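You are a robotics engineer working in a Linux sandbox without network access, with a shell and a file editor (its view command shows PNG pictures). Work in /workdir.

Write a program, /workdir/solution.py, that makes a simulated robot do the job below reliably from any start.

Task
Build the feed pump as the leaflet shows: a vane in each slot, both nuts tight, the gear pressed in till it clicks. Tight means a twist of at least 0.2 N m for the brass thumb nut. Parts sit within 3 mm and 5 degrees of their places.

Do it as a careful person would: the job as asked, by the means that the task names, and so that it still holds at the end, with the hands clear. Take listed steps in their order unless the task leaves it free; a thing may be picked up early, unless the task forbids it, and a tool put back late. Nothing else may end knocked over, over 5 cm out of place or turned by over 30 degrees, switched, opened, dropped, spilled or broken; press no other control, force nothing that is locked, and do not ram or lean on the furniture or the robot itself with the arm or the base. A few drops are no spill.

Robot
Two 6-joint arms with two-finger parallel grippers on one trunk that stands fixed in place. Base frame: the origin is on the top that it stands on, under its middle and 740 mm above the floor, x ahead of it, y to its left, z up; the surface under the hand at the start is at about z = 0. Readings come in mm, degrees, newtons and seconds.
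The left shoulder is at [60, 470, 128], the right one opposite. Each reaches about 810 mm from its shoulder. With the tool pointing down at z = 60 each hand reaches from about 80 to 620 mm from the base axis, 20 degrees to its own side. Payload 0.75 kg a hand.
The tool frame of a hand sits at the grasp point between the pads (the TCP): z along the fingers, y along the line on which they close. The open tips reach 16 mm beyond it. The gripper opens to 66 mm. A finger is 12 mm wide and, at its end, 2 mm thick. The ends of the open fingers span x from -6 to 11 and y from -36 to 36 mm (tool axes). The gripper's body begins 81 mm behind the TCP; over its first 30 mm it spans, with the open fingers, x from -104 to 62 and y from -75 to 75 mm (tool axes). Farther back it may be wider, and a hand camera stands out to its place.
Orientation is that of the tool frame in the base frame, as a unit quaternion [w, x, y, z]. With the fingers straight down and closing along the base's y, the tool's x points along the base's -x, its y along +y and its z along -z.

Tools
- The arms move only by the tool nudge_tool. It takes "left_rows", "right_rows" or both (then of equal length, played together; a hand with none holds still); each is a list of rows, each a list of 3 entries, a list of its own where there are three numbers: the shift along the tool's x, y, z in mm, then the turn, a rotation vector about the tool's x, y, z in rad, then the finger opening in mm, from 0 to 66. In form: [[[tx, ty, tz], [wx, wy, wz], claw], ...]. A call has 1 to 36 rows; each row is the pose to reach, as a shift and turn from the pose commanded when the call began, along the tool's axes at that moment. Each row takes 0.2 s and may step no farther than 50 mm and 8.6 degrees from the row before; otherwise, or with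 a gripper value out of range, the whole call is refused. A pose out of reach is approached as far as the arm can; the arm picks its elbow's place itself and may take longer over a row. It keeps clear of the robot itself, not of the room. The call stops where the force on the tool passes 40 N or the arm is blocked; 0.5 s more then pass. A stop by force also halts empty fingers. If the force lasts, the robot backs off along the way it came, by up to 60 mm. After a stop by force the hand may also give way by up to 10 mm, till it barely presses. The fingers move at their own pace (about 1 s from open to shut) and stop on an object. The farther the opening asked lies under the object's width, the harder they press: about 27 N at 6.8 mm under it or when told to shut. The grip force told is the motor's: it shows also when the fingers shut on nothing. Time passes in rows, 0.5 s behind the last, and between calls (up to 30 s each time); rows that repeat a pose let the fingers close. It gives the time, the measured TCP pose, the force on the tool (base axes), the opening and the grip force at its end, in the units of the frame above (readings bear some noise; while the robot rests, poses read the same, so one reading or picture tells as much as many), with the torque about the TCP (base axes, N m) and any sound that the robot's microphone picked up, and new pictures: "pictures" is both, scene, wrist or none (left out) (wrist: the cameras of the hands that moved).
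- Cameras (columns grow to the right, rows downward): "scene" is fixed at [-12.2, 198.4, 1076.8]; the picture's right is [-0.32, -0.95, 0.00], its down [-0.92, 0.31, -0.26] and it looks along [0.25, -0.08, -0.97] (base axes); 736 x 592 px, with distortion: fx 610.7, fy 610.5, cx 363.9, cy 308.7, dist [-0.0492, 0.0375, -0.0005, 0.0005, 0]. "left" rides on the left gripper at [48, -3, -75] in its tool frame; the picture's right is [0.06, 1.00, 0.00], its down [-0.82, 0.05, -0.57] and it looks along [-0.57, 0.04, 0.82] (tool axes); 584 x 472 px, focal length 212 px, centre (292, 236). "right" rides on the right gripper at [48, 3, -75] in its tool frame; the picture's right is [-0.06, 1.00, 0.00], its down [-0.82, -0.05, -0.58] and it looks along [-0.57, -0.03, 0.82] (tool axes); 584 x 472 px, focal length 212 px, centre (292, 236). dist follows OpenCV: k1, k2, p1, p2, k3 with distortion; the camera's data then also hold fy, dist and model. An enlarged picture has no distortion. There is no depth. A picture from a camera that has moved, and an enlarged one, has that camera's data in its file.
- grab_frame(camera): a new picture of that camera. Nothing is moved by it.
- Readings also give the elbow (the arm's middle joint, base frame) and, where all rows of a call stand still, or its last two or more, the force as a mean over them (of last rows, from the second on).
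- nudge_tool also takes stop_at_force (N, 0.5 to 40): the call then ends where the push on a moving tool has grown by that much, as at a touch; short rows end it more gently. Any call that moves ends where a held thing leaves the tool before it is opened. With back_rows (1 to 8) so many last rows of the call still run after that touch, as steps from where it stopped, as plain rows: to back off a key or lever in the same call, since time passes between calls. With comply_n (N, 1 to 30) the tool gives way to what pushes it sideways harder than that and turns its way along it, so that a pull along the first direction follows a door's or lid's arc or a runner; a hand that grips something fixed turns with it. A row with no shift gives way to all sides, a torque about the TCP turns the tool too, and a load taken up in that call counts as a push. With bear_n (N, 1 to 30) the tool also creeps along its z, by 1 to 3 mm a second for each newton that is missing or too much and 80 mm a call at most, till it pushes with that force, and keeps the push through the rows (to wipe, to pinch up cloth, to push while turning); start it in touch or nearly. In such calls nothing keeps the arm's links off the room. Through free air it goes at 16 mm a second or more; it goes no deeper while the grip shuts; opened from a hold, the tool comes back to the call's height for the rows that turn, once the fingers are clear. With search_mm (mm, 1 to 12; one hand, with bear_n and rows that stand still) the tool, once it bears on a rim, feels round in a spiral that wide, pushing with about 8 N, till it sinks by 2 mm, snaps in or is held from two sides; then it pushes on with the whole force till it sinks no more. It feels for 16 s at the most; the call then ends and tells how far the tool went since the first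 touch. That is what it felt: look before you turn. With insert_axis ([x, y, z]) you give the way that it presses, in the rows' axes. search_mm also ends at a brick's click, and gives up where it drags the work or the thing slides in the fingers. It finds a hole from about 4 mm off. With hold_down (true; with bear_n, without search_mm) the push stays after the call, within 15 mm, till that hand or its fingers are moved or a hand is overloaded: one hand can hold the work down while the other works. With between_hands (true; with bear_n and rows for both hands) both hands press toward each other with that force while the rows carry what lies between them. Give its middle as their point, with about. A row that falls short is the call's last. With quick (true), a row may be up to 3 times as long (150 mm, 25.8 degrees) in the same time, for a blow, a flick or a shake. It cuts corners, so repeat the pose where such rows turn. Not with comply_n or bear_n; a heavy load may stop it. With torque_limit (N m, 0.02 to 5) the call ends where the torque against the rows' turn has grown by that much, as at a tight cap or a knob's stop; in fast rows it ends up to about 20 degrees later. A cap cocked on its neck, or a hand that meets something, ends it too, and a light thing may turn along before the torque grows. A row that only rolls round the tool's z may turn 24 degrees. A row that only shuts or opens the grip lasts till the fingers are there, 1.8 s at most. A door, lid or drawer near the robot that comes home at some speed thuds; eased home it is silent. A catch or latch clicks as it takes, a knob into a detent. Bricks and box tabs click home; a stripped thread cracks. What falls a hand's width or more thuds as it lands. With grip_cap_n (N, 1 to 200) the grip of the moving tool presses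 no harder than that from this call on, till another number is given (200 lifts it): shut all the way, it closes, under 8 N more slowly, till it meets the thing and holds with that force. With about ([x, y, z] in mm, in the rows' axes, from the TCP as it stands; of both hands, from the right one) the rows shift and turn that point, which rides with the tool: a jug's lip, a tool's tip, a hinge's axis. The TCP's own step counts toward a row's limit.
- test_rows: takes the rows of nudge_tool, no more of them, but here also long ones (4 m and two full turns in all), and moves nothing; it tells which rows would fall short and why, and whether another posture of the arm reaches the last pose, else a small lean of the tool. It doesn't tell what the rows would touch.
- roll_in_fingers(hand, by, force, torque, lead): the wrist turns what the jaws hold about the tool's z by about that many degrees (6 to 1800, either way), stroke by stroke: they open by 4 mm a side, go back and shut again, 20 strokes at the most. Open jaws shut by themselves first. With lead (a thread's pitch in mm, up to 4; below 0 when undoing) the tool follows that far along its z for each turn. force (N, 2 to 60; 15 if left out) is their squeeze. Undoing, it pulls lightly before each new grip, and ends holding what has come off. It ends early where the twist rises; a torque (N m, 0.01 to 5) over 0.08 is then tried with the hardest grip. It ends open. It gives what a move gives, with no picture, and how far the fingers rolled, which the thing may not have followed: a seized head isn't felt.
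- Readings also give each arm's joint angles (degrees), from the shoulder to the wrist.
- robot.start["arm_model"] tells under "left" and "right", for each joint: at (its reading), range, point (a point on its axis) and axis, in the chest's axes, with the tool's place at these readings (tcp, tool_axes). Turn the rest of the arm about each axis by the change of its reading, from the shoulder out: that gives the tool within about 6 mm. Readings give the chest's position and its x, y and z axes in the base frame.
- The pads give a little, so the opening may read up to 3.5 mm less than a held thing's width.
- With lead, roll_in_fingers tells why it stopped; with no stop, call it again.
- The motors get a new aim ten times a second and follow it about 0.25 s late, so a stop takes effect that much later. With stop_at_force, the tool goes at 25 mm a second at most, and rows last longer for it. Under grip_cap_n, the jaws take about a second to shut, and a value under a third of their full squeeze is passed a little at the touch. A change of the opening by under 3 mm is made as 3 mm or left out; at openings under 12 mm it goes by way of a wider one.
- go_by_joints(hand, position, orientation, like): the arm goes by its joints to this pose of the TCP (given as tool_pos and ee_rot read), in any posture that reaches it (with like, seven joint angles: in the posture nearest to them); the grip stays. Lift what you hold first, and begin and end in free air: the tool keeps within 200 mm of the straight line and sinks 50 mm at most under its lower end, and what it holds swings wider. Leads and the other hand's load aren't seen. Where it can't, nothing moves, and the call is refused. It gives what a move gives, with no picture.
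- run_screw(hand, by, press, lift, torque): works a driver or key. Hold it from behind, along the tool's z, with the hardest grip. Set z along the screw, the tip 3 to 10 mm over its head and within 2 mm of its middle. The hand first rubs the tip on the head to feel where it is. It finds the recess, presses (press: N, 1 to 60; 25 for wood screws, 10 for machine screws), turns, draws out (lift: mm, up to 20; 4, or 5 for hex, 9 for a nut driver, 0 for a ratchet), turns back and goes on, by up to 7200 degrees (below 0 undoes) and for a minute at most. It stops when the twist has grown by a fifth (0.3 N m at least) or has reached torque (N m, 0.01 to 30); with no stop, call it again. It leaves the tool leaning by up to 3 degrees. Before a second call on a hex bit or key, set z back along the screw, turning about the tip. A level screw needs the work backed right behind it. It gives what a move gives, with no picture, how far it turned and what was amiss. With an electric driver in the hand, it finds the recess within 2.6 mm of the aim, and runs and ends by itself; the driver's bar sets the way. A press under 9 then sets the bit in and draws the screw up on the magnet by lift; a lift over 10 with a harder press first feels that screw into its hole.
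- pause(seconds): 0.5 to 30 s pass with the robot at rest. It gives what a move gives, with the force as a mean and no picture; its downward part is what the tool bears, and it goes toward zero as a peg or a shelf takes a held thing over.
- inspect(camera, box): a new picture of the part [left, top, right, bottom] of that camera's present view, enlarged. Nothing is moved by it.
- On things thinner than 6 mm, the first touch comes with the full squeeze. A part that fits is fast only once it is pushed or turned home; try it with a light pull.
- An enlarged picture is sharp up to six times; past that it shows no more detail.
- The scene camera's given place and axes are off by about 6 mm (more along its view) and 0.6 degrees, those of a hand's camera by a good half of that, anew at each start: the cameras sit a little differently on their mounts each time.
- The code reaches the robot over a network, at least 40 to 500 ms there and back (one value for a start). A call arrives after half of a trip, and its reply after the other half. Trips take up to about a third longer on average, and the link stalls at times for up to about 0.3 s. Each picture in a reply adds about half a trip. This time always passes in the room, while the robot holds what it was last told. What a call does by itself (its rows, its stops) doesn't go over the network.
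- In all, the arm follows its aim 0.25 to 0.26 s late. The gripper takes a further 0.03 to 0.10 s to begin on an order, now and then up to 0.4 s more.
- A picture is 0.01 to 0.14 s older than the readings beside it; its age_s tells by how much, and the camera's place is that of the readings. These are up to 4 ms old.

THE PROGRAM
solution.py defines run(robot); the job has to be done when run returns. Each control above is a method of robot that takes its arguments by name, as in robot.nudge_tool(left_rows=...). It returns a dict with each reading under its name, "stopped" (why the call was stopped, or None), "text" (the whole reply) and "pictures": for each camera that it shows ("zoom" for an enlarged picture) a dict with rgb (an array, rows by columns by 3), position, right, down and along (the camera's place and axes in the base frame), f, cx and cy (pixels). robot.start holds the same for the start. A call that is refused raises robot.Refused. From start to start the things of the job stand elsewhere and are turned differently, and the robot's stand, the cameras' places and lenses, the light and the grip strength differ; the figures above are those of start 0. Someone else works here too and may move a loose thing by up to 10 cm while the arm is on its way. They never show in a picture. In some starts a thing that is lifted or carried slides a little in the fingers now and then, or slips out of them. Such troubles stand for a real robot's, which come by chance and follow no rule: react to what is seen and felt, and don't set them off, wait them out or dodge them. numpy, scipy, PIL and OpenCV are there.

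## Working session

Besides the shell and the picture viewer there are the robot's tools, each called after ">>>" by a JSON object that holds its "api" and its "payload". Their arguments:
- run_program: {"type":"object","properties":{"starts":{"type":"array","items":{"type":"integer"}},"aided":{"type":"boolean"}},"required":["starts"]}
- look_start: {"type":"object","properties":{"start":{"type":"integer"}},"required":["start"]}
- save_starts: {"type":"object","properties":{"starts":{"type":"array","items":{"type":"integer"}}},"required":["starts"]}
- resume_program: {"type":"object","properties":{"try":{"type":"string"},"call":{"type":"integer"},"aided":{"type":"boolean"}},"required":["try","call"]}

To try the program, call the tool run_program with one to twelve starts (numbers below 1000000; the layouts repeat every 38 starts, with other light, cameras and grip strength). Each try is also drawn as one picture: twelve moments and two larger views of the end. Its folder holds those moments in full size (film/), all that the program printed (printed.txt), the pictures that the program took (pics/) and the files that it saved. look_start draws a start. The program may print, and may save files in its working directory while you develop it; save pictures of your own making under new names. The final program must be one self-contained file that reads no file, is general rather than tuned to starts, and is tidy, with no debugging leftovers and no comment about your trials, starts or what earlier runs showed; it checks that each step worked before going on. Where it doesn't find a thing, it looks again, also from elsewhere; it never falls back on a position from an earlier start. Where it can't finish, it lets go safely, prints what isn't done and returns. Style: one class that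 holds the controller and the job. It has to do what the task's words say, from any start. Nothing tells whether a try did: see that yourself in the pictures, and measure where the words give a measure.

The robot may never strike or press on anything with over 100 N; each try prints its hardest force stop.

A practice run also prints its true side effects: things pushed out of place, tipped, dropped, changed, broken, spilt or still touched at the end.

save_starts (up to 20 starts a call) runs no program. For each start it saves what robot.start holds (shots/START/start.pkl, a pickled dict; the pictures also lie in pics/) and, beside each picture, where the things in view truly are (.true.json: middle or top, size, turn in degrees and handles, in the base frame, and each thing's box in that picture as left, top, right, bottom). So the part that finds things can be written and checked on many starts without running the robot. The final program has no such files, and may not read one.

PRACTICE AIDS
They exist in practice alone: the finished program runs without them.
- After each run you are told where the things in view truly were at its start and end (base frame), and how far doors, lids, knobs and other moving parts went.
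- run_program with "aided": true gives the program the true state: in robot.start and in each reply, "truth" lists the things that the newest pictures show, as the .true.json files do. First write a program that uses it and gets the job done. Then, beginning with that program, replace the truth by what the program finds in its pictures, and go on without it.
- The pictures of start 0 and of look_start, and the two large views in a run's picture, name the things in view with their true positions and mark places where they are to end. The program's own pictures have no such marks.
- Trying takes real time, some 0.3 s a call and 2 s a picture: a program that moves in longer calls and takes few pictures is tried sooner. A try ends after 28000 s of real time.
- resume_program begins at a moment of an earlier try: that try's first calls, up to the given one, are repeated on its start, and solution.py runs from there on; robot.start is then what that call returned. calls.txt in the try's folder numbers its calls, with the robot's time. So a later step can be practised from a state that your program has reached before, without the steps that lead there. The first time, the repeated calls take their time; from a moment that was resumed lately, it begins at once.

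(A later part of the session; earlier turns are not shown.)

```bash
cd /workdir && cat src/a_geometry.py
```

```text
"""Builds the feed pump. Lengths are in mm, angles in rad, poses are 4 x 4 matrices."""
from itertools import combinations
from types import SimpleNamespace as Record

import cv2
import numpy as np

DEG = np.pi / 180
HANDS = ('left', 'right')
JOINTS = [0, 1, 3, 4, 5, 6]


# ---------------------------------------------------------------- poses

def rotation(vector):
    return cv2.Rodrigues(np.asarray(vector, float))[0]


def rotation_vector(R):
    return cv2.Rodrigues(np.ascontiguousarray(R))[0].ravel()


def pose(position=(0, 0, 0), R=np.eye(3)):
    T = np.eye(4)
    T[:3, :3], T[:3, 3] = R, position
    return T


def upright(x=0, y=0, z=0, yaw=0):
    return pose((x, y, z), rotation((0, 0, yaw)))


def inverse(T):
    return pose(-T[:3, :3].T @ T[:3, 3], T[:3, :3].T)


def carry(T, points):
    return np.asarray(points, float) @ T[:3, :3].T + T[:3, 3]


def difference(A, B):
    """The shift and the turn, in base axes, that lead from pose A to pose B."""
    return np.r_[B[:3, 3] - A[:3, 3], rotation_vector(B[:3, :3] @ A[:3, :3].T)]


def displaced(T, step):
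    return pose(T[:3, 3] + step[:3], rotation(step[3:]) @ T[:3, :3])


def raised(T, height):
    return upright(z=height) @ T


def heading(T):
    return np.arctan2(T[1, 0], T[0, 0])


def wrapped(angle, period=2 * np.pi):
    return (angle + period / 2) % period - period / 2


def lever(arm):
    """Maps a shift and turn of one point to those of a point that lies `arm` further on."""
    L = np.eye(6)
    L[:3, 3:] = np.cross(np.eye(3), arm).T
    return L


def from_quaternion(quaternion):
    w, v = quaternion[0], np.array(quaternion[1:], float)
    size = np.linalg.norm(v)
    return rotation(v / max(size, 1e-9) * 2 * np.arctan2(size, w))


def to_quaternion(R):
    v = rotation_vector(R)
    angle = np.linalg.norm(v)
    return [float(c) for c in np.r_[np.cos(angle / 2), v / max(angle, 1e-9) * np.sin(angle / 2)]]


def tool_down(position, yaw, lean=0):
    """Fingers down and the camera's side toward `yaw`; a positive lean lowers that side."""
    return pose(position, rotation((0, 0, yaw)) @ rotation((0, lean, 0)) @ np.diag([1., -1, -1]))


# ---------------------------------------------------------------- shapes of the parts

def line(a, b, step=1.5):
    """Edge samples as rows of point and direction."""
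    a, b = np.array(a, float), np.array(b, float)
    length = np.linalg.norm(b - a)
    along = np.linspace(.6, length - .6, max(2, int(length / step)))[:, None]
    return np.c_[a + along * (b - a) / length, np.tile((b - a) / length, (len(along), 1))]


def ring(x, y, z, radius, step=1.):
    a = np.linspace(0, 2 * np.pi, max(12, int(2 * np.pi * radius / step)), endpoint=False)
    return np.c_[x + radius * np.cos(a), y + radius * np.sin(a), 0 * a + z, -np.sin(a), np.cos(a), 0 * a]


def loop(corners, z, step=1.5):
    return np.vstack([line([*a, z], [*b, z], step) for a, b in zip(corners, np.roll(corners, -1, 0))])


def oblong(a, b, chamfer=0):
    quarter = [(a, b - chamfer), (a - chamfer, b)] if chamfer else [(a, b)]
    half = quarter + [(-x, y) for x, y in quarter[::-1]]
    return np.array(half + [(-x, -y) for x, y in half], float)


def disc(x, y, radius):
    return ring(x, y, 0, radius, radius / 3.2)[:, :2]


def prism(corners, low, high):
    """A convex solid: its corners, and its faces as rows of outward normal and offset."""
    side = np.roll(corners, -1, 0) - corners
    n = np.c_[side[:, 1], -side[:, 0]] / np.linalg.norm(side, axis=1)[:, None]
    faces = np.vstack([np.c_[n, 0 * n[:, 0], (n * corners).sum(1)], [0, 0, 1, high], [0, 0, -1, -low]])
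    return Record(faces=faces, corners=np.array([(*c, z) for c in corners for z in (low, high)]))


def shape(top, edges, solids, rods=(), holes=(), period=2 * np.pi):
    """`rods` are upright cylinders (x, y, radius, low, high), `holes` run right through at (x, radius)."""
    edges = np.vstack(edges)
    corners = np.vstack([s.corners for s in solids] or [edges[:, :3]])
    return Record(top=top, edges=edges, solids=[s.faces for s in solids], corners=corners, rods=rods, holes=holes,
                  period=period, size=np.linalg.norm(edges[:, :2], axis=1).max(), rest=np.eye(4))


def bore(x, top, radius, chamfer=.8, step=1.):
    return np.vstack([ring(x, 0, top, radius + chamfer, step), ring(x, 0, top - chamfer, radius, step)])


def plate_shape(top, centre_hole, marks=(), period=2 * np.pi):
    outline, holes = oblong(48, 28, 9), [(-STUD_X, 4.45), (STUD_X, 4.45), centre_hole]
    edges = [loop(outline, top), loop(outline, 0), *marks] + [bore(x, top, r, step=.8 + r / 20) for x, r in holes]
    return shape(top, edges, [prism(outline, 0, top - .8)], holes=holes, period=period)


def block_shape():
    outline, studs = oblong(62, 36, 7), [(x, 0, 4, 63, 80) for x in (-STUD_X, STUD_X)]
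    edges = [loop(outline, 31, 2), loop(outline, 0, 2), ring(BORE_X, 0, 31, 7.5)]
    edges += [ring(x, 0, z, radius, .6) for x in (-STUD_X, STUD_X) for z, radius in ((STUD_TOP, 2.8), (80.8, 4))]
    solids = [prism(outline, 0, 31)] + [prism(disc(x, 0, 4), 31, 80.8) for x in (-STUD_X, STUD_X)]
    return shape(31, edges, solids + [prism(oblong(82, 8), 7, 23)], studs)


def rotor_shape():
    rim = ring(0, 0, 39, 20.7)
    edges = [bore(0, 39, 5.3, .9), rim[np.abs(rim[:, :2]).min(1) > 4]]
    slot = [(20.5, 3.27, 39), (8.05, 3.27, 39), (8.05, -3.27, 39), (20.5, -3.27, 39)]
    for quarter in range(4):
        corners = carry(upright(yaw=quarter * np.pi / 2), slot)
        edges += [line(a, b, 1) for a, b in zip(corners, corners[1:])]
    solids = [prism(disc(0, 0, 21), 20, 38), prism(disc(0, 0, 7), 0, 20)]
    return shape(39, edges, solids, [(0, 0, 21, 21, 38), (0, 0, 7, 1, 19)], period=np.pi / 2)


def box_shape(a, b, top, step=1.5):
    outline = oblong(a, b)
    edges = [loop(outline, top, step), loop(outline, 0, step)] + [line([*c, 0], [*c, top], step) for c in outline]
    return shape(top, edges, [prism(outline, 0, top)], period=np.pi)


def turned_shape(steps, rings):
    """A round part seen from any side: `steps` are (radius, low, high), `rings` are (height, radius)."""
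    rings = rings + [(z, radius - .2) for radius, *ends in steps for z in ends]
    solids = [prism(disc(0, 0, radius - .3), low, high) for radius, low, high in steps]
    return shape(steps[-1][2], [ring(0, 0, *r) for r in rings], solids, [(0, 0, *step) for step in steps])


def fallen(form, tilt, roll=0, period=2 * np.pi):
    """The shape as it rests when it is rolled about its own axis and tipped over."""
    turn = pose(R=rotation((0, tilt * DEG, 0)) @ rotation((0, 0, roll * DEG)))
    points = carry(turn, form.edges[:, :3])
    low, high = points.min(0), points.max(0)
    rest = pose(np.r_[-(low + high)[:2] / 2, -low[2]]) @ turn
    points = carry(rest, form.edges[:, :3])
    return Record(**dict(vars(form), rest=rest, period=period, top=np.percentile(points[:, 2], 60) if period else
                         points[np.hypot(*points[:, :2].T) > form.size - 1, 2].max(),
                         size=np.linalg.norm(points[:, :2], axis=1).max()))


STUD_X, STUD_TOP, BORE_X, REST_TOP = 37, 82, -3, 12
SHAPES = {
    'block': block_shape(),
    'plate': plate_shape(5, (BORE_X, 7.4), [ring(BORE_X, y, 5, 1.8) for y in (-17, 17)]),
    'liner': plate_shape(20, (0, 24.8), period=np.pi),
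    'cover': plate_shape(10, (BORE_X, 5.6)),
    'rotor': rotor_shape(),
    'vane': box_shape(5.85, 2.35, 18.9, .7),
    'nut': shape(15, [ring(0, 0, 15, 12.1), bore(0, 15, 3.95, 1, .7)],
                 [prism(disc(0, 0, 13), 5, 14), prism(disc(0, 0, 8), 0, 5)], period=0),
    'gear': shape(41, [ring(0, 0, 41, 16.9), ring(0, 0, 41, 11.8)],
                  [prism(disc(0, 0, 17.5), 30, 41), prism(disc(0, 0, 4.8), 0, 30)], period=0),
}
ROUND = {
    'rotor': (turned_shape([(7, 0, 20), (21, 20, 39)], [(39, 5.8)]), 55),
    'gear': (turned_shape([(4.8, 0, 30), (17.2, 30, 41)], [(41, 11.8)]), 67.4),
    'nut': (turned_shape([(8, 0, 5), (12.7, 5, 15)], [(0, 4.4), (15, 4.4)]), 46),
}
FALLEN = {kind: [fallen(form, slant), fallen(form, 90), fallen(form, 180, period=0)]
          for kind, (form, slant) in ROUND.items()}
FALLEN['vane'] = [fallen(SHAPES['vane'], 90, roll, np.pi) for roll in (0, 90)]

# How a part is held: the height of the fingertips on it, their shift along the tool's x, the headings of the tool.
# How it goes in: its foot's height on the block, the heights above that at which it enters and at which it
# comes to rest, the height of what is under the fingertips, the headings that suit, and how far to let go.
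BOTH_WAYS, QUARTERS, ALL_ROUND = (np.arange(0, 360, step) * DEG for step in (180, 90, 30))
HANDLING = {kind: Record(**dict(zip(('tips', 'shift', 'grips', 'seat', 'entry', 'landing', 'floor', 'headings',
                                     'release'), values))) for kind, values in {
    'plate': (-2, -3, BOTH_WAYS, 32, 50, 0, 33, [0], 10),
    'liner': (7, -3, BOTH_WAYS, 37, 45, 0, 32, BOTH_WAYS, 10),
    'rotor': (29, 0, QUARTERS + 45 * DEG, 17, 20, 0, 57, QUARTERS, 6),
    'vane': (11.5, 0, BOTH_WAYS, 37, 19, 0, 57, BOTH_WAYS, 4),
    'cover': (1.8, -3, BOTH_WAYS, 57, 25, 0, 32, [0], 10),
    'nut': (4, 2.5, ALL_ROUND, 67, 15, 7.3, 67, ALL_ROUND, 10),
    'gear': (31, 0, ALL_ROUND, 42.5, 24.5, 1, 67, ALL_ROUND, 8),
}.items()}
MIDDLES = {'rotor': 30, 'vane': 9.45, 'nut': 10.5, 'gear': 35.5}
SLOT_RADIUS, THREAD_PITCH = 14.8, 1.25
LOOKALIKES = [('block',), ('vane',), ('plate', 'liner', 'cover'), ('rotor', 'nut', 'gear')]
KIT = ['block', 'plate', 'liner', 'rotor', 'vane', 'vane', 'vane', 'vane', 'cover', 'nut', 'nut', 'gear']


def flanks(rods, eye):
    """The outlines of upright cylinders as seen from `eye`."""
    edges = []
    for x, y, radius, low, high in rods:
        away = eye[:2] - (x, y)
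        distance = np.linalg.norm(away)
        for side in (-1, 1) if distance > 1.5 * radius else ():
            a = np.arctan2(away[1], away[0]) + side * np.arccos(radius / distance)
            foot = (x + radius * np.cos(a), y + radius * np.sin(a))
            edges.append(line([*foot, low], [*foot, high]))
    return edges


def concealed(points, eye, form, margin=0.):
    """Which points the shape, widened by `margin`, hides from `eye`; all in the shape's frame."""
    behind, rays = np.zeros(len(points), bool), eye - points
    for faces in form.solids:
        room = faces[:, 3] + margin * (faces[:, 2] == 0) - .02 - points @ faces[:, :3].T
        rate = rays @ faces[:, :3].T
        hit = room / np.where(np.abs(rate) < 1e-9, 1e-9, rate)
        behind |= np.where(rate < 0, hit, 0).max(1) < np.where(rate >= 0, hit, 1).min(1)
    for x, radius in form.holes:
        mouths = [points + rays * np.maximum((z - points[:, 2:]) / (rays[:, 2:] + 1e-9), 0) for z in (0, form.top - .8)]
        behind &= np.max([np.hypot(m[:, 0] - x, m[:, 1]) for m in mouths], axis=0) > radius - .1 - margin / 2
    return behind


def surroundings(form, T, margin):
    """Points that enclose a shape at pose T with a margin."""
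    points = carry(T, form.edges[:, :3])
    return np.vstack([points + (x, y, 0) for x, y in disc(0, 0, margin)])


def gap_to(form, T, points):
    """How far the points are outside a shape at pose T; below zero inside."""
    local = carry(inverse(T), points)
    return np.min([(local @ faces[:, :3].T - faces[:, 3]).max(-1) for faces in form.solids], axis=0)


def visible_edges(form, T, eye):
    """The edge samples, in the shape's frame, that face `eye` when the shape has pose T."""
    eye = carry(inverse(T), eye)
    edges = np.vstack([form.edges] + flanks(form.rods, eye))
    return edges[~concealed(edges[:, :3], eye, form)]


def finger_corners(opening, side):
    """One finger's outline for its camera: outer edge, tip, inner edge (tool frame)."""
    corners = np.array([(12.5, 10.9, -4.6), (8.4, 1.8, 15.9), (8.4, 0, 15.9), (-1.5, 0, 16), (-16.3, 4.1, -24.6)])
    return (corners + (0, opening / 2, 0)) * (1, side, 1)


def hand_points(opening):
    """Points on the outside of the hand (tool frame), each with the room that it should have."""
    fingers = [(x, side * (opening / 2 + y), 16 - h, 2.5 + h / 20) for side in (-1, 1)
               for h in (0, 5, 10, 15, 20, 26, 33, 42, 56, 72)
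               for x, y in ((8.4 + .2 * h, 2 + .44 * h), (-.1 * h, 2 + .44 * h), (-1.5 - .37 * h, .1 * h), (8.4, 0))]
    outline = [(x, y) for x in (-104, -65, 62) for y in (-22, 0, 22)] + [(x, y) for x in (-25, 25) for y in (-75, 75)]
    body = [(x, y, z, 15) for x, y in outline for z in (-81, -111)] + [(58, y, -68, 12) for y in (-22, 22)]
    wrist = [(x, y, z, 15) for x, y in disc(0, 0, 45)[::2] for z in (-150, -200)]
    return np.array(fingers + body + wrist)
```

```bash
cd /workdir && cat src/d_survey.py src/e_plan.py
```

```text
    # ------------------------------------------------------------ finding the parts

    def missing(self):
        return [thing for thing in self.things if not thing.found]

    def lookouts(self, shift):
        """Poses from which the hands' cameras together see the whole table."""
        return [(arm, self.polar_pose(arm, (around + 12 * shift) * DEG, distance - 45 * abs(shift), 290, lean * DEG))
                for arm in self.arms for distance, lean, directions in LOOKOUTS[arm.hand] for around in directions]

    def lookouts_over(self, place):
        stations = []
        for arm in sorted(self.arms, key=lambda arm: self.bearing(arm, place)[1]):
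            around, distance = self.bearing(arm, place)
            reach = np.clip(distance, 200, 430)
            if distance < 650:
                stations.append((arm, self.polar_pose(arm, around, reach, 290, np.arctan2(distance - reach, 300))))
        return stations

    def survey(self):
        """Looks over the whole table, to find the parts and to chart what else is there."""
        for arm, station in self.lookouts(0):
            self.travel(arm, station)
            self.views.append(self.scan(arm, False))
        self.chart()

    def search(self, thing):
        """Looks for a part where it was last, then all over the table. Failing that, it doubts the lookalikes."""
        near = np.zeros(3) if thing.last_seen is None else thing.last_seen
        for shift in (0, 1, -1):
            stations = sorted(self.lookouts(shift), key=lambda station: np.linalg.norm(station[1][:3, 3] - near))
            for arm, station in self.lookouts_over(near) * (thing.last_seen is not None) + stations:
                if not thing.found and self.solve_loosely(arm, station) is not None:
                    self.travel(arm, station)
                    self.scan(arm, True)
            if thing.found:
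                return
            for other in self.standing():
                if other.base is None and any({other.kind, thing.kind} <= set(kinds) for kinds in LOOKALIKES):
                    self.forget(other)
        raise LookupError(f'the {thing.kind} is nowhere to be seen')

    def scan(self, arm, fallen_too):
        """Enters the missing parts that lie before the hand. The large ones calibrate it and come first."""
        self.fade_local_error(arm)
        view = self.photograph(arm)
        view.arm, view.joints = arm, arm.joints
        read_table(view)
        for thing in self.standing():
            if thing.base is None and thing.form.size > 20 and in_sight(
                    view, carry(self.place_of(thing), thing.form.corners)).mean() > .8:
                self.sight(arm, thing, view)
                view.camera = self.tool(arm) @ arm.mount
        view.occluders, tried = [], []
        for large in (True, False):
            kinds = {thing.kind for thing in self.missing() if (SHAPES[thing.kind].size > 20) == large}
            for find in self.find_parts(arm, view, self.forms_of(sorted(kinds), fallen_too), tried):
                fit = self.identify(arm, find, fallen_too)
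                if fit is not None and self.enter(arm, fit):
                    tried.append(find.mask)
            view.camera = self.tool(arm) @ arm.mount
        return view

    @staticmethod
    def forms_of(kinds, fallen_too):
        """The (kind, shape) pairs that parts of these kinds may show."""
        return [(kind, form) for kind in kinds
                for form in [SHAPES[kind], *FALLEN.get(kind, []) * (fallen_too or kind == 'vane')]]

    def unknown_spread(self, arm):
        """How far a part that is seen for the first time may be from a level pose on the table."""
        jacobian, slopes = self.true_chain(arm, arm.joints)[1], np.zeros((6, len(self.state)))
        slopes[:, arm.slot] = np.c_[jacobian, jacobian * (arm.joints - EASY_POSTURE), np.eye(6)[:, :3], np.eye(6)]
        tilt = np.sqrt(np.diag(slopes[3:5] @ self.spread @ slopes[3:5].T).max()) + 1 * DEG
        return np.diag(np.r_[np.full(3, 2 + 150 * tilt), tilt, tilt, 8 * DEG] ** 2)

    def find_parts(self, arm, view, forms, known):
        """Fits of these shapes to what is new in the view, the most telling first."""
        taken = np.zeros_like(view.bare)
        for mask in known + [silhouette(view, thing.form, self.place_of(thing), 3) for thing in self.standing()]:
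            taken |= mask
        clutter = (~view.bare & ~taken & (view.free > 0)).astype(np.uint8)
        clutter = cv2.morphologyEx(clutter, cv2.MORPH_OPEN, np.ones((3, 3), np.uint8)) > 0
        spread, fits, finds = self.unknown_spread(arm), [], []
        for kind, form in forms if clutter[::4, ::4].any() else ():
            starts = proposals(view, kind, form, REST_TOP * (kind == 'plate'), clutter)
            fits += filter(None, (recognise(view, kind, form, start, spread) for start in starts))
        for fit in sorted(fits, key=telling, reverse=True):
            fit.mask, fit.local = silhouette(view, fit.form, fit.pose), inverse(view.camera) @ fit.pose
            if taken[fit.mask].mean() < .5:
                finds.append(fit)
                taken |= fit.mask
        return finds

    def identify(self, arm, find, fallen_too):
        """Tells from an enlarged picture which part a find is and how it lies; None if it is no part."""
        seen, spread = self.tool(arm) @ arm.mount @ find.local, self.unknown_spread(arm)
        view, fits = self.photograph(arm, surroundings(find.form, seen, 10)), []
        middle = project(view, carry(seen @ inverse(find.form.rest), (0, 0, find.form.top)))[0]
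        for kind, form in self.forms_of(next(kinds for kinds in LOOKALIKES if find.kind in kinds), fallen_too):
            if form.size > 50:
                start = seen @ upright(z=find.form.top - form.top)
                starts = [start, turned_round(start)][:1 + (kind in ('plate', 'cover'))]
                tries = [best_fit(view, form, [T], spread, (5, 2.5, 1.2, .8)) for T in starts]
            else:
                cell, centre = .2 + form.size / 45, cast(view, middle, form.top)[0] * (1, 1, 0)
                matches = match_shape(view, form, centre, (13, 13), all_yaws(form, cell), cell, 1 + 2 * (kind == 'vane'))
                tries = [best_fit(view, form, [T], spread, (1.5, .7)) for _, T in matches]
            for fit in tries:
                fit.kind, fit.form = kind, form
                fit.score *= min(1, red_overlap(view, form, fit.pose) / .8) if kind == 'vane' else 1
            fits += tries
        best = max(fits, key=lambda fit: fit.score * fit.seen ** .25)
        return best if best.score > .52 and best.seen > .6 else None

    def enter(self, arm, fit):
        """Takes a fit for a known part that is seen again, or else for a missing one."""
        foot = fit.pose @ inverse(fit.form.rest)
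        for thing in self.standing():
            apart = np.linalg.norm(self.place_of(thing)[:2, 3] - fit.pose[:2, 3])
            if thing.form is fit.form and thing.base is None and apart < 45:
                turn = self.state[thing.slot[3]] - heading(foot)
                turn -= wrapped(turn, fit.form.period) if fit.form.period else 0
                spin = pose(foot[:3, 3]) @ upright(yaw=turn) @ pose(-foot[:3, 3])
                if self.absorb(arm, thing, Record(pose=spin @ fit.pose, spread=fit.spread)):
                    return True
            if gap_to(thing.form, self.place_of(thing), carry(fit.pose, fit.form.corners.mean(0))) < 3:
                return False
        lost = [thing for thing in self.missing() if thing.kind == fit.kind]
        if not lost:
            return False
        thing = lost[0]
        on_rest = thing.kind == 'plate' and thing.last_seen is None
        height, doubt = (REST_TOP / 2, 5) if thing.kind == 'plate' and not on_rest else (REST_TOP * on_rest, .2)
        thing.form = fit.form
        self.put(thing, upright(*foot[:2, 3], height, heading(foot)) @ fit.form.rest, 80, 20 * DEG, doubt)
        thing.found = self.absorb(arm, thing, fit)
        return thing.found

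    # ------------------------------------------------------------ room to move in

    def chart(self):
        """Maps where the survey saw neither bare table nor a part; what is wide and far off is the leaflet."""
        clutter = np.ones(MAP.shape[:2], bool)
        for view in self.views:
            view.camera, empty = self.true_chain(view.arm, view.joints)[0] @ view.arm.mount, view.bare.copy()
            for thing in self.standing():
                if thing is not self.block:
                    empty |= silhouette(view, thing.form, self.place_of(thing), 7) & (view.free > 0)
            clutter &= lay_flat(view, empty.astype(np.uint8), MAP) == 0
        core = (distance_map(~clutter) > 65) & (MAP[..., 0] > 400)
        labels = cv2.connectedComponents(core.astype(np.uint8))[1]
        tall = clutter & (distance_map(np.isin(labels, labels[:, -1]) & core) < 80)
        for plate in [thing for thing in self.standing() if thing.kind == 'plate']:
            clutter |= (np.abs(carry(inverse(self.place_of(plate)), MAP)[..., :2]) < (40, 24)).all(-1)
        self.room = Record(clutter=distance_map(clutter), tall=distance_map(tall))
        self.views = []

    def gaps(self, points, but=None):
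        """How far points are from the things that are certain to be there, and from the clutter."""
        x, y, z = np.moveaxis(points, -1, 0)
        solid = [np.maximum(np.hypot(x - px, y - py) - radius, z - top) for px, py, radius, top in POSTS]
        for thing in self.standing():
            T = self.place_of(thing)
            if thing is not but and np.hypot(x - T[0, 3], y - T[1, 3]).min() < thing.form.size + 70:
                solid.append(gap_to(thing.form, T, points))
        if self.room is None:
            return np.min(solid, axis=0), np.full(x.shape, np.inf)
        cells = (points[..., :2] - MAP[0, 0, :2]).reshape(1, -1, 2) / MAP_CELL
        back = np.reshape(z, (1, -1, 1)) * (LEAFLET_SLOPE / MAP_CELL, 0)
        solid.append(np.maximum(sample(self.room.tall, cells - back).reshape(x.shape), z - LEAFLET_TOP))
        return np.min(solid, axis=0), np.maximum(sample(self.room.clutter, cells).reshape(x.shape), z - CLUTTER_TOP)

    def crowding(self, T, outline, but=None):
        """By how much a hand with this outline and pose falls short of the room that it should have."""
        points, room = carry(T, outline[:, :3]), outline[:, 3]
        solid, clutter = self.gaps(points, but)
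        low = np.where(room > 10, 4, -1) - points[:, 2]
        return max(0, (room - solid).max()) + .5 * max(0, (room - clutter).max()) + 3 * max(0, low.max())

    def outline(self, arm):
        """The outline of a hand with what it holds."""
        points = hand_points(self.width(arm))
        if arm.held is None:
            return points
        return np.vstack([points, np.insert(carry(arm.grip, arm.held.form.corners), 3, 5, axis=1)])

    def crowding_along(self, arm, stations):
        outline = self.outline(arm) + (0, 0, 0, 5)
        between = [a + (b - a) * share for a, b in zip(stations, stations[1:]) for share in np.arange(.05, 1, .1)]
        return max(self.crowding(self.true_chain(arm, joints)[0], outline) for joints in between)

    # ------------------------------------------------------------ planning a move

    def pose_cost(self, arm, T, opening, thing, rise):
        """What speaks against a pose of the hand from which it must also be able to rise."""
        key = (arm.hand, round(opening), rise, *T[:3, 3].round(), *T[:3, :3].round(2).ravel())
        if key not in self.costs:
            joints = self.solve(arm, T) if self.bearing(arm, T[:3, 3])[1] < 720 else None
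            if joints is None or self.solve(arm, raised(T, rise), joints) is None:
                self.costs[key] = np.inf
            else:
                lean = np.arccos(np.clip(-T[2, 2], -1, 1)) / DEG
                self.costs[key] = self.crowding(T, hand_points(opening), thing) + lean / 12 + joints[5] ** 2 / 5
        return self.costs[key]

    @staticmethod
    def grasp_poses(kind, T):
        """Poses of the hand on a part that lies at pose T, each with its heading and lean."""
        handling, tilt = HANDLING[kind], np.arccos(np.clip(T[2, 2], -1, 1))
        if tilt < 15 * DEG:
            point, tips = carry(T, (0, 0, handling.tips)), pose((handling.shift, 0, 0) - TIP)
            headings, leans = heading(T) + handling.grips, (0, -10, 10, -20, 20)
        else:
            point, tips = carry(T, (0, 0, MIDDLES[kind])), pose((0, 0, 4) - TIP)
            headings = ALL_ROUND if tilt > 165 * DEG else np.arctan2(T[1, 2], T[0, 2]) + BOTH_WAYS
            leans = (-41, -38, -28, -14, 0, 14, 28, 38, 46, 49)
        floor = -.5 if carry(T, SHAPES[kind].corners)[:, 2].max() < 7 else 1.5
        for yaw in headings:
            for lean in np.array(leans) * DEG:
                tool = tool_down(point, yaw, lean) @ tips
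                yield raised(tool, max(0, floor - carry(tool, TIP_CORNERS)[:, 2].min())), yaw, lean

    def picks(self, thing, T):
        """The ways to pick up a part that lies at pose T, the best first."""
        picks = []
        for tool, yaw, lean in self.grasp_poses(thing.kind, T):
            grip = inverse(tool) @ T
            width = np.ptp(carry(grip, SHAPES[thing.kind].corners)[:, 1])
            slant = np.arctan2(T[:2, 2] @ (np.cos(yaw), np.sin(yaw)), T[2, 2])
            for arm in self.arms:
                cost, opening = min((self.pose_cost(arm, tool, opening, thing, 25) + extra, opening) for opening, extra
                                    in ((min(width + 16, OPEN), 0), (min(width + 8, OPEN), 1.5)))
                if cost < np.inf:
                    picks.append(Record(cost=cost, arm=arm, grip=grip, width=width, opening=opening, lean=lean,
                                        slant=wrapped(slant, np.pi if thing.kind == 'vane' else 2 * np.pi)))
        return sorted(picks, key=lambda pick: pick.cost)

    @staticmethod
    def release_height(kind, grip):
        """How far above its seat a part is let go, so that the fingertips stay off what is there."""
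        handling, tips = HANDLING[kind], carry(inverse(grip), TIP_CORNERS)[:, 2].min()
        return max(handling.landing, handling.floor + .8 - handling.seat - tips)

    def seat_cost(self, thing, pick, seat):
        handling, low = HANDLING[thing.kind], self.release_height(thing.kind, pick.grip)
        T = raised(seat, low) @ inverse(pick.grip)
        cost = self.pose_cost(pick.arm, T, pick.width + handling.release, thing, round(handling.entry + 12 - low))
        if thing.kind == 'nut' and cost < np.inf:
            cost += self.turning_cost(pick.arm, thing, raised(seat, low), heading(T))
        return cost

    @staticmethod
    def nut_grasp(T, yaw):
        return tool_down(carry(T, (0, 0, 5.5)), yaw) @ pose((-.9, 0, -TIP[2]))

    def turning_cost(self, arm, nut, T, yaw):
        return max(self.pose_cost(arm, self.nut_grasp(T, yaw + back * DEG), 40, nut, 20) for back in (0, 50, 100))

    def direct_plan(self, thing, T, seats):
        """The best way to take an upright part from pose T straight to one of its seats, or None."""
        plans = [Record(cost=pick.cost + self.seat_cost(thing, pick, self.place_of(anchor) @ seat), pick=pick,
                        anchor=anchor, seat=seat, spot=None) for pick in self.picks(thing, T) for anchor, seat in seats]
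        return min((plan for plan in plans if plan.cost < np.inf), key=lambda plan: plan.cost, default=None)

    def free_spots(self, thing, arm, wanted):
        """Places within the arm's reach to set a part down, with up to `wanted` mm of room round them."""
        grid, block = MAP[::4, ::4].reshape(-1, 3), self.place_of(self.block)[:3, 3]
        room = np.min([self.gaps(grid + (0, 0, z), thing) for z in (4, 33)], axis=(0, 1))
        reach = {other.hand: np.linalg.norm(grid[:, :2] - other.points[0, :2], axis=1) for other in self.arms}
        nearest = min(self.bearing(other, block)[1] for other in self.arms)
        builder = np.min([reach[other.hand] for other in self.arms
                          if self.bearing(other, block)[1] <= max(nearest, 500)], axis=0)
        apart = np.linalg.norm(grid - block, axis=1)
        merit = np.minimum(room, wanted) - .03 * apart - .3 * np.maximum(130 - apart, 0)
        merit -= .4 * sum(np.maximum(np.abs(distance - 380) - 130, 0) for distance in (reach[arm.hand], builder))
        usable = (room > SHAPES[thing.kind].size + 8) & (grid[:, 0] > 20) & (self.block.found | (apart > 230))
        spots = []
        while usable.any() and len(spots) < 8:
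            spots.append(grid[np.where(usable, merit, -np.inf).argmax()])
            usable &= np.linalg.norm(grid - spots[-1], axis=1) > 35
        return spots

    def set_downs(self, thing, pick, turn, spot):
        """Costs and poses for setting a part down at a spot after tilting the hand by `turn`, the best first."""
        options = []
        for yaw in ALL_ROUND:
            T = tool_down((0, 0, 0), yaw, pick.lean + turn) @ pick.grip
            points = carry(T, SHAPES[thing.kind].corners)
            T = pose(spot - np.r_[points.mean(0)[:2], points[:, 2].min()]) @ T
            options.append((self.pose_cost(pick.arm, T @ inverse(pick.grip), pick.width + 10, thing, 25), T))
        return sorted((option for option in options if option[0] < np.inf), key=lambda option: option[0])

    @staticmethod
    def rightings(pick):
        """The tilts of the hand that stand the part up or, if it is upside down, lay it on its side."""
        turns = [-pick.slant] if abs(pick.slant) < 100 * DEG else [np.pi / 2, -np.pi / 2]
        return [turn for turn in turns if -44.5 * DEG < pick.lean + turn < 52.5 * DEG]

    def cost_from(self, thing, T, seats):
        """What it will cost to go on with a part that lies at pose T."""
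        if abs(T[2, 2]) > .96 and (T[2, 2] > 0 or thing.kind == 'vane'):
            plan = self.direct_plan(thing, upright(*T[:2, 3], 0, heading(T)), seats)
            return 25 if plan is None else plan.cost
        return 25 + min([pick.cost for pick in self.picks(thing, T) if self.rightings(pick)] + [50])

    def detour_plan(self, thing, seats):
        """The best way to move a part to where, and how, it can be taken further, or None."""
        T, plans = self.place_of(thing), []
        picks, tipped = self.picks(thing, T), thing.form is not SHAPES[thing.kind]
        for arm in self.arms:
            own = [pick for pick in picks if pick.arm is arm]
            moves = [(pick, turn) for pick in own for turn in self.rightings(pick)][:4] if tipped else []
            moves += [(pick, 0) for lean in {pick.lean for pick in own if abs(pick.lean) < 21 * DEG}
                      for pick in [pick for pick in own if pick.lean == lean][:1 + (thing.form.size > 50)]]
            for spot in self.free_spots(thing, arm, 110 if tipped else thing.form.size + 45) if moves else ():
                options = [(pick.cost + cost + 15 * (tipped and not turn), pick, place) for pick, turn in moves
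                           for cost, place in self.set_downs(thing, pick, turn, spot)[:3]]
                for cost, pick, place in sorted(options, key=lambda option: option[0])[:1 if thing.form.period == 0 else 3]:
                    if cost + 3 < min([plan.cost for plan in plans] + [np.inf]) - 4:
                        plans.append(Record(cost=cost + self.cost_from(thing, place, seats), pick=pick, spot=place))
        return min(plans, key=lambda plan: plan.cost, default=None)

    def plan(self, things, seats):
        """The best next move for any of these like parts: to a seat if possible, else to a better place."""
        self.costs = {}
        plans = [(self.direct_plan(thing, self.place_of(thing), seats), thing)
                 for thing in things if thing.form is SHAPES[thing.kind]]
        options = [(plan.cost, plan, thing) for plan, thing in plans if plan]
        if min([option[0] for option in options] + [np.inf]) > 13:
            plans = [(self.detour_plan(thing, seats), thing) for thing in things]
            options += [(plan.cost + 6 + 8 * thing.moves, plan, thing) for plan, thing in plans if plan]
        if not options:
            for thing in things:
                self.forget(thing)
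            raise Trouble(f'there is no way to take the {things[0].kind}')
        return min(options, key=lambda option: option[0])[1:]
```

```bash
cd /workdir && cat dev/dbg.py dev/exp_full.py dev/t_plan.py dev/mock.py dev/edit.py dev/build.sh; ls runs | tail; ls runs/028_start48 | head -30
```

```text
import sys,os,pickle,time,numpy as np,cv2,traceback
sys.path.insert(0,'/workdir')
import pump
from pump import *
np.set_printoptions(suppress=True,linewidth=220,precision=2)
KIND={'feed pump block':'block','bronze wear plate':'plate','pump liner':'liner','pump cover':'cover','pump rotor':'rotor','pump vane':'vane','brass thumb nut':'nut','drive gear':'gear'}
LOG=[None]; NFIT=[0]; FITS=[]; T0=time.time()
def log(*a):
    if LOG[0] is None: LOG[0]=open('log.txt','w')
    print(*a,file=LOG[0]); LOG[0].flush()
def d6(v): return np.r_[v[:3],v[3:]/DEG]
def fname(kind,form): return kind+('' if form is SHAPES[kind] else '~%d'%[f is form for f in FALLEN[kind]].index(True))
def allforms(): return [f for k in SHAPES for f in [SHAPES[k]]+FALLEN.get(k,[])]
_fit=pump.best_fit
def fit_hook(view,form,starts,spread,*a,**k):
    f=_fit(view,form,starts,spread,*a,**k); FITS.append((view,form,starts,f)); return f
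pump.best_fit=fit_hook
def draw(view,fits,tag):
    im=view.rgb.copy(); c=cv2.morphologyEx(view.free,cv2.MORPH_GRADIENT,np.ones((2,2),np.uint8))>0; im[c]=(0,128,255)
    for f in fits:
        if f.seen:
            for p,g in zip(f.pixels,f.found>.4): cv2.circle(im,(int(p[0]*16),int(p[1]*16)),16,(0,255,0) if g else (255,0,255),-1,cv2.LINE_AA,4)
    NFIT[0]+=1; cv2.imwrite(f'f{NFIT[0]:03d}_{tag}.jpg',im[...,::-1],[1,85]); return f'#{NFIT[0]}'
def flush_fits(tag):
    if not FITS: return ''
    view,form,start,f=max(FITS,key=lambda x:x[3].score*x[3].seen**.5); sc='/'.join(f'{x[3].score:.2f}' for x in FITS); FITS.clear()
    return f'{draw(view,[f],tag)} score {sc} seen {f.seen:.2f}'
class Counter:
    def __init__(s,robot): s._r=robot; s.n=0; s.start=robot.start; s.Refused=robot.Refused; s.truth=robot.start.get('truth')
    def __getattr__(s,k):
        f=getattr(s._r,k)
        def g(**kw):
            s.n+=1; r=f(**kw)
            if r.get('truth'): s.truth=r['truth']
            if r.get('stopped'): log('   STOP',s.n,k,r['stopped'])
            for l in r.get('text','').split('\n'):
                if 'heard' in l: log('   HEARD',s.n,k,l)
            return r
        return g
class Debug(PumpBuilder):
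    def __init__(s,robot):
        super().__init__(Counter(robot))
    def say(s,*a): log(f'[{s.robot.n} t{s.reply["t"]:.0f} r{time.time()-T0:.0f}]',*a)
    def calibrate_camera(s,arm):
        ok=super().calibrate_camera(arm); s.say('mount',arm.hand,ok,d6(difference(CAMERA_MOUNTS[arm.hand],arm.mount))); return ok
    def absorb(s,arm,thing,fit):
        s.inn=d6(difference(s.place_of(thing),fit.pose)); return super().absorb(arm,thing,fit)
    def sight(s,arm,thing,*a,**k):
        FITS.clear(); s.inn=None; ok=super().sight(arm,thing,*a,**k); x=s.state[thing.slot]
        s.say('sight',arm.hand[0],fname(thing.kind,thing.form),bool(ok),flush_fits(thing.kind),'inn',s.inn,'at',np.r_[x[:3],x[3]/DEG].round(1)); return ok
    def sight_held(s,arm,*a,**k):
        FITS.clear(); g=arm.grip; ok=super().sight_held(arm,*a,**k)
        s.say('held',arm.held.kind,ok,flush_fits('held'),'change',d6(difference(g,arm.grip)),'w',s.width(arm)); return ok
    def settle(s,arm,target,point=TIP,*a,**k):
        n=s.robot.n; e0=d6(s.miss(arm,target,point)[0]); ok=super().settle(arm,target,point,*a,**k)
        s.say('settle',ok,s.robot.n-n,e0[:3],'->',d6(s.miss(arm,target,point)[0])); return ok
    def find_parts(s,arm,view,forms,known):
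        r=super().find_parts(arm,view,forms,known); FITS.clear()
        if forms: s.say('finds',arm.hand[0],draw(view,r,'scan'),[f'{fname(f.kind,f.form)} {f.score:.2f} a{f.around:.2f}' for f in r])
        return r
    def identify(s,arm,find,*a):
        FITS.clear(); r=super().identify(arm,find,*a); fs=[x[3] for x in FITS]; b=max(fs,key=lambda f:f.score*f.seen**.25)
        s.say('  ident',find.kind,'->',r and fname(r.kind,r.form),draw(FITS[0][0],[b],'id'),[f'{fname(f.kind,f.form)} {f.score:.2f}' for f in fs],f'seen {b.seen:.2f}',b.pose[:3,3].round()); FITS.clear(); return r
    def enter(s,arm,fit):
        n=len(s.missing()); s.inn=None; r=super().enter(arm,fit); s.say('  enter',fit.kind,r,'new' if len(s.missing())<n else 'old',s.inn); return r
    def chart(s):
        super().chart(); im=np.full(MAP.shape,255,np.uint8); im[s.room.clutter<0]=150; im[s.room.tall<0]=(200,80,80)
        for t in s.standing(): im[gap_to(t.form,s.place_of(t),MAP+(0,0,s.place_of(t)[2,3]+t.form.top-2))<1]=(0,0,200)
        cv2.imwrite('map.png',np.rot90(im[::-1],1)[:, :][::1])
    def plan(s,things,seats):
        t0=time.time(); p,t=super().plan(things,seats); k=p.pick
        s.say('PLAN',fname(t.kind,t.form),k.arm.hand,f'cost {p.cost:.1f} pick {k.cost:.1f} lean {k.lean/DEG:.0f} open {k.opening:.0f}','from',s.place_of(t)[:3,3].round(),'direct' if p.spot is None else ('spot',p.spot[:3,3].round(),p.spot[2,2].round(2)),f'{time.time()-t0:.1f}s'); return p,t
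    def lag(s,arm,target):
        v=super().lag(arm,target); s.say('   lag',d6(s.miss(arm,target,TIP)[0])[:3].round(1),s.reply[arm.hand+'_ft_force']); return v
    def set_fingers(s,arm,opening,**k):
        r=super().set_fingers(arm,opening,**k)
        if opening==0: s.say('closed',s.width(arm))
        return r
    def is_seated(s,arm,thing):
        r=super().is_seated(arm,thing); s.say('seated',thing.kind,r); return r
    def persist(s,step,*d):
        s.count=getattr(s,'count',0)+1; s.checkpoint(f'{s.count:02d}'); s.say('STEP',step.__name__,*d)
        def wrapped_step(*d):
            try: return step(*d)
            except Exception as e: s.say('TROUBLE',repr(e)); raise
        super().persist(wrapped_step,*d)
    def survey(s):
        super().survey(); n=layout_of(s); s.say('RESULT layout',n,s.compare(n))
    def checkpoint(s,name):
        d={k:v for k,v in s.__dict__.items() if k!='robot'}; d['reply']={k:v for k,v in s.reply.items() if k!='pictures'}
        idx=[[f is t.form for f in allforms()].index(True) for t in s.things]
        pickle.dump((s.robot.n,NFIT[0],idx,d),open(f'cp_{name}.pkl','wb')); s.say('CHECKPOINT',name)
    def restore(s,path):
        s.robot.n,NFIT[0],idx,d=pickle.load(open(path,'rb')); s.__dict__.update(d)
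        for t,i in zip(s.things,idx): t.form=allforms()[i]
    @classmethod
    def resumed(c,robot,path):
        s=c.__new__(c); s.robot=Counter(robot); s.restore(path); return s
    def get(s,kind,i=0): return [t for t in s.things if t.kind==kind][i]
    def snap(s,arm,tag,points=None):
        v=s.photograph(arm,points); cv2.imwrite(f's_{tag}.jpg',v.rgb[...,::-1],[1,90])
    def true_things(s,*kinds):
        s.robot.grab_frame(camera='scene')
        for t in s.robot.truth or []:
            if KIND.get(t['name']) in kinds: s.say('   TRUE',KIND[t['name']],t['centre'],t['yaw'],'tilt',t['tilt'],t['foot_top_z'])
    def compare(s,layout):
        import json,glob
        truth={}
        for f in glob.glob(f'/workdir/shots/{layout}/pics/*.true.json'):
            for t in json.load(open(f))['things']:
                if t['name'] in KIND: truth[t['name'],tuple(t['centre'])]=t
        out=[]; errs=[]
        for t in truth.values():
            c=[(np.linalg.norm(s.state[x.slot[:2]]-t['centre'][:2]),i) for i,x in enumerate(s.things) if x.kind==KIND[t['name']] and x.found]
            d,i=min(c) if c else (999,0)
            if d>25: out.append(f"MISS {KIND[t['name']]} {t['centre']} {d:.0f}"); continue
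            x=s.things[i]; errs.append(d); dy=wrapped(s.state[x.slot[3]]-t['yaw']*DEG,x.form.period) if x.form.period else 0
            if (abs(dy)>8*DEG and t['tilt']<10) or (x.form is not SHAPES[x.kind])!=(t['tilt']>10): out.append(f"POSE {x.kind} {t['centre']} {dy/DEG:.0f} tilt {t['tilt']}")
        return f'err {np.mean(errs):.1f} {np.max(errs):.1f} '+'; '.join(out)
def layout_of(b):
    import json,glob
    best=[]
    for n in range(38):
        tr=[t for f in glob.glob(f'/workdir/shots/{n}/pics/*.true.json') for t in json.load(open(f))['things'] if t['name'] in KIND]
        best.append((sum(min([np.linalg.norm(b.state[x.slot[:2]]-t['centre'][:2]) for t in tr if KIND[t['name']]==x.kind]+[80]) for x in b.standing()),n))
    return min(best)[1]
import sys; sys.path.insert(0,'/workdir/dev')
from dbg import *
def run(robot):
    b=Debug(robot)
    try: b.build()
    except Exception: log(traceback.format_exc()); raise
    b.say('END')
"""plans the whole job on the true layouts"""
import sys,json,glob; sys.path.insert(0,'/workdir/dev'); from dbg import *
from multiprocessing import Pool
def setup(n):
    st=pickle.load(open(f'/workdir/shots/{n}/start.pkl','rb')); b=PumpBuilder(Record(start=st)); tr={}
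    for f in glob.glob(f'/workdir/shots/{n}/pics/*.true.json'):
        for t in json.load(open(f))['things']: tr[t['name'],tuple(t['centre'])]=t
    clutter=np.zeros(MAP.shape[:2],bool); tall=MAP[...,0]>700
    for t in tr.values():
        T=upright(*t['centre'][:2],0,t['yaw']*DEG)
        if t['name'] in KIND:
            th=[x for x in b.missing() if x.kind==KIND[t['name']]][0]; th.found=True
            if t['tilt']>10: th.form=FALLEN['vane'][1]; T=T@upright(yaw=np.pi/2)
            b.put(th,raised(T,t['foot_top_z'][0])@th.form.rest,1,1)
        else:
            m=(np.abs(carry(inverse(T),MAP)[...,:2])<np.array(t['size'][:2])/2).all(-1); clutter|=m
            if t['name']=='leaflet': tall|=m
    b.room=Record(clutter=distance_map(clutter|tall),tall=distance_map(tall)); return b
def one(n):
    b=setup(n); out=[]; t0=time.time()
    for kind in KIT[1:]:
        s=''
        for k in range(5):
            loose=[t for t in b.standing() if t.kind==kind and t.base is None]
            if not loose: s='-'; break
            try: p,t=b.plan(loose,b.seats(kind))
            except Trouble: s+='FAIL'; break
            s+=f'{p.pick.arm.hand[0]}{p.pick.cost:.0f}'+(f'/{p.pick.lean/DEG:.0f}°' if p.pick.lean else '')
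            if p.spot is None:
                s+=f'+{p.cost-p.pick.cost:.0f}'; t.base=b.block; b.put(t,inverse(b.place_of(b.block))@b.place_of(p.anchor)@p.seat,1,1); break
            t.moves+=1; s+=f'>({p.spot[0,3]:.0f},{p.spot[1,3]:.0f})'
            if abs(p.spot[2,2])>.9: t.form=SHAPES[kind]; b.put(t,upright(*p.spot[:2,3],0,heading(p.spot)),1,1)
            else: b.put(t,upright(*p.spot[:2,3],0,np.arctan2(p.spot[1,2],p.spot[0,2]))@t.form.rest,1,1)
        out.append(kind[0].upper()+':'+s)
    return f'{n} {time.time()-t0:.0f}s '+' '.join(out)
if __name__=='__main__':
    cv2.setNumThreads(1)
    for r in Pool(2).imap(one,[int(a) for a in sys.argv[1:]] or range(38)): print(r,flush=True)
"""kinematic stand-in to smoke test scripts"""
import sys,pickle,runpy,os; sys.path.insert(0,'/workdir')
from pump import *
class Mock:
    class Refused(Exception): pass
    def __init__(s,n):
        s.start=pickle.load(open(f'/workdir/shots/{n}/start.pkl','rb')); s.b=PumpBuilder(Record(start=s.start)); s.r=dict(s.start); s.q={a.hand:a.zero.copy() for a in s.b.arms}
    def _set(s,a,T):
        q=s.b.iterate(a,T,s.q[a.hand]); assert q is not None; s.q[a.hand]=q
    def _reply(s):
        for a in s.b.arms:
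            q=s.q[a.hand]-JOINT_SAG.sum(0); T=s.b.chain(a,q)[0]; h=a.hand
            s.r.update({h+'_tool_pos':T[:3,3].tolist(),h+'_ee_rot':to_quaternion(T[:3,:3]),h+'_joint angles':np.insert(q/DEG,2,0).tolist()})
        return dict(s.r)
    def nudge_tool(s,**k):
        for a in s.b.arms:
            rows=k.get(a.hand+'_rows')
            if rows:
                assert len(rows)<=36; T0=s.b.chain(a,s.q[a.hand])[0]
                for t,w,c in rows: s._set(a,T0@pose(t,rotation(w))); s.r[a.hand+'_gripper_width']=c
        return s._reply()
    def go_by_joints(s,hand,position,orientation,like):
        s.q[hand]=np.array(like)[JOINTS]*DEG; return s._reply()
    def pause(s,seconds): return s._reply()
if __name__=='__main__':
    os.makedirs('/tmp/mock',exist_ok=True); os.chdir('/tmp/mock'); runpy.run_path('/workdir/solution.py')['run'](Mock(int(sys.argv[1]))); print('mock ok')
def sub(p,pairs):
    p='/workdir/'+p; s=open(p).read()
    for a,b in pairs:
        if isinstance(a,tuple):
            i=s.index(a[0]); a=s[i:s.index(a[1],i) if a[1] else None]
        assert a in s,a
        s=s.replace(a,b)
    open(p,'w').write(s)
#!/bin/bash
cd /workdir; cat src/[a-z]_*.py > pump.py
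026_start46
026_start48
026_start52
026_start56
026_start59
026_start63
026_start66
026_start71
027_start48
028_start48
calls.txt
cp_01.pkl
cp_02.pkl
cp_03.pkl
cp_04.pkl
cp_05.pkl
cp_06.pkl
cp_07.pkl
cp_08.pkl
cp_09.pkl
cp_10.pkl
cp_11.pkl
cp_12.pkl
cp_13.pkl
cp_14.pkl
f001_scan.jpg
f002_scan.jpg
f003_scan.jpg
f004_scan.jpg
f005_id.jpg
f006_id.jpg
f007_scan.jpg
f008_id.jpg
f009_scan.jpg
f010_scan.jpg
f011_id.jpg
f012_id.jpg
f013_scan.jpg
f014_id.jpg
f015_id.jpg
```

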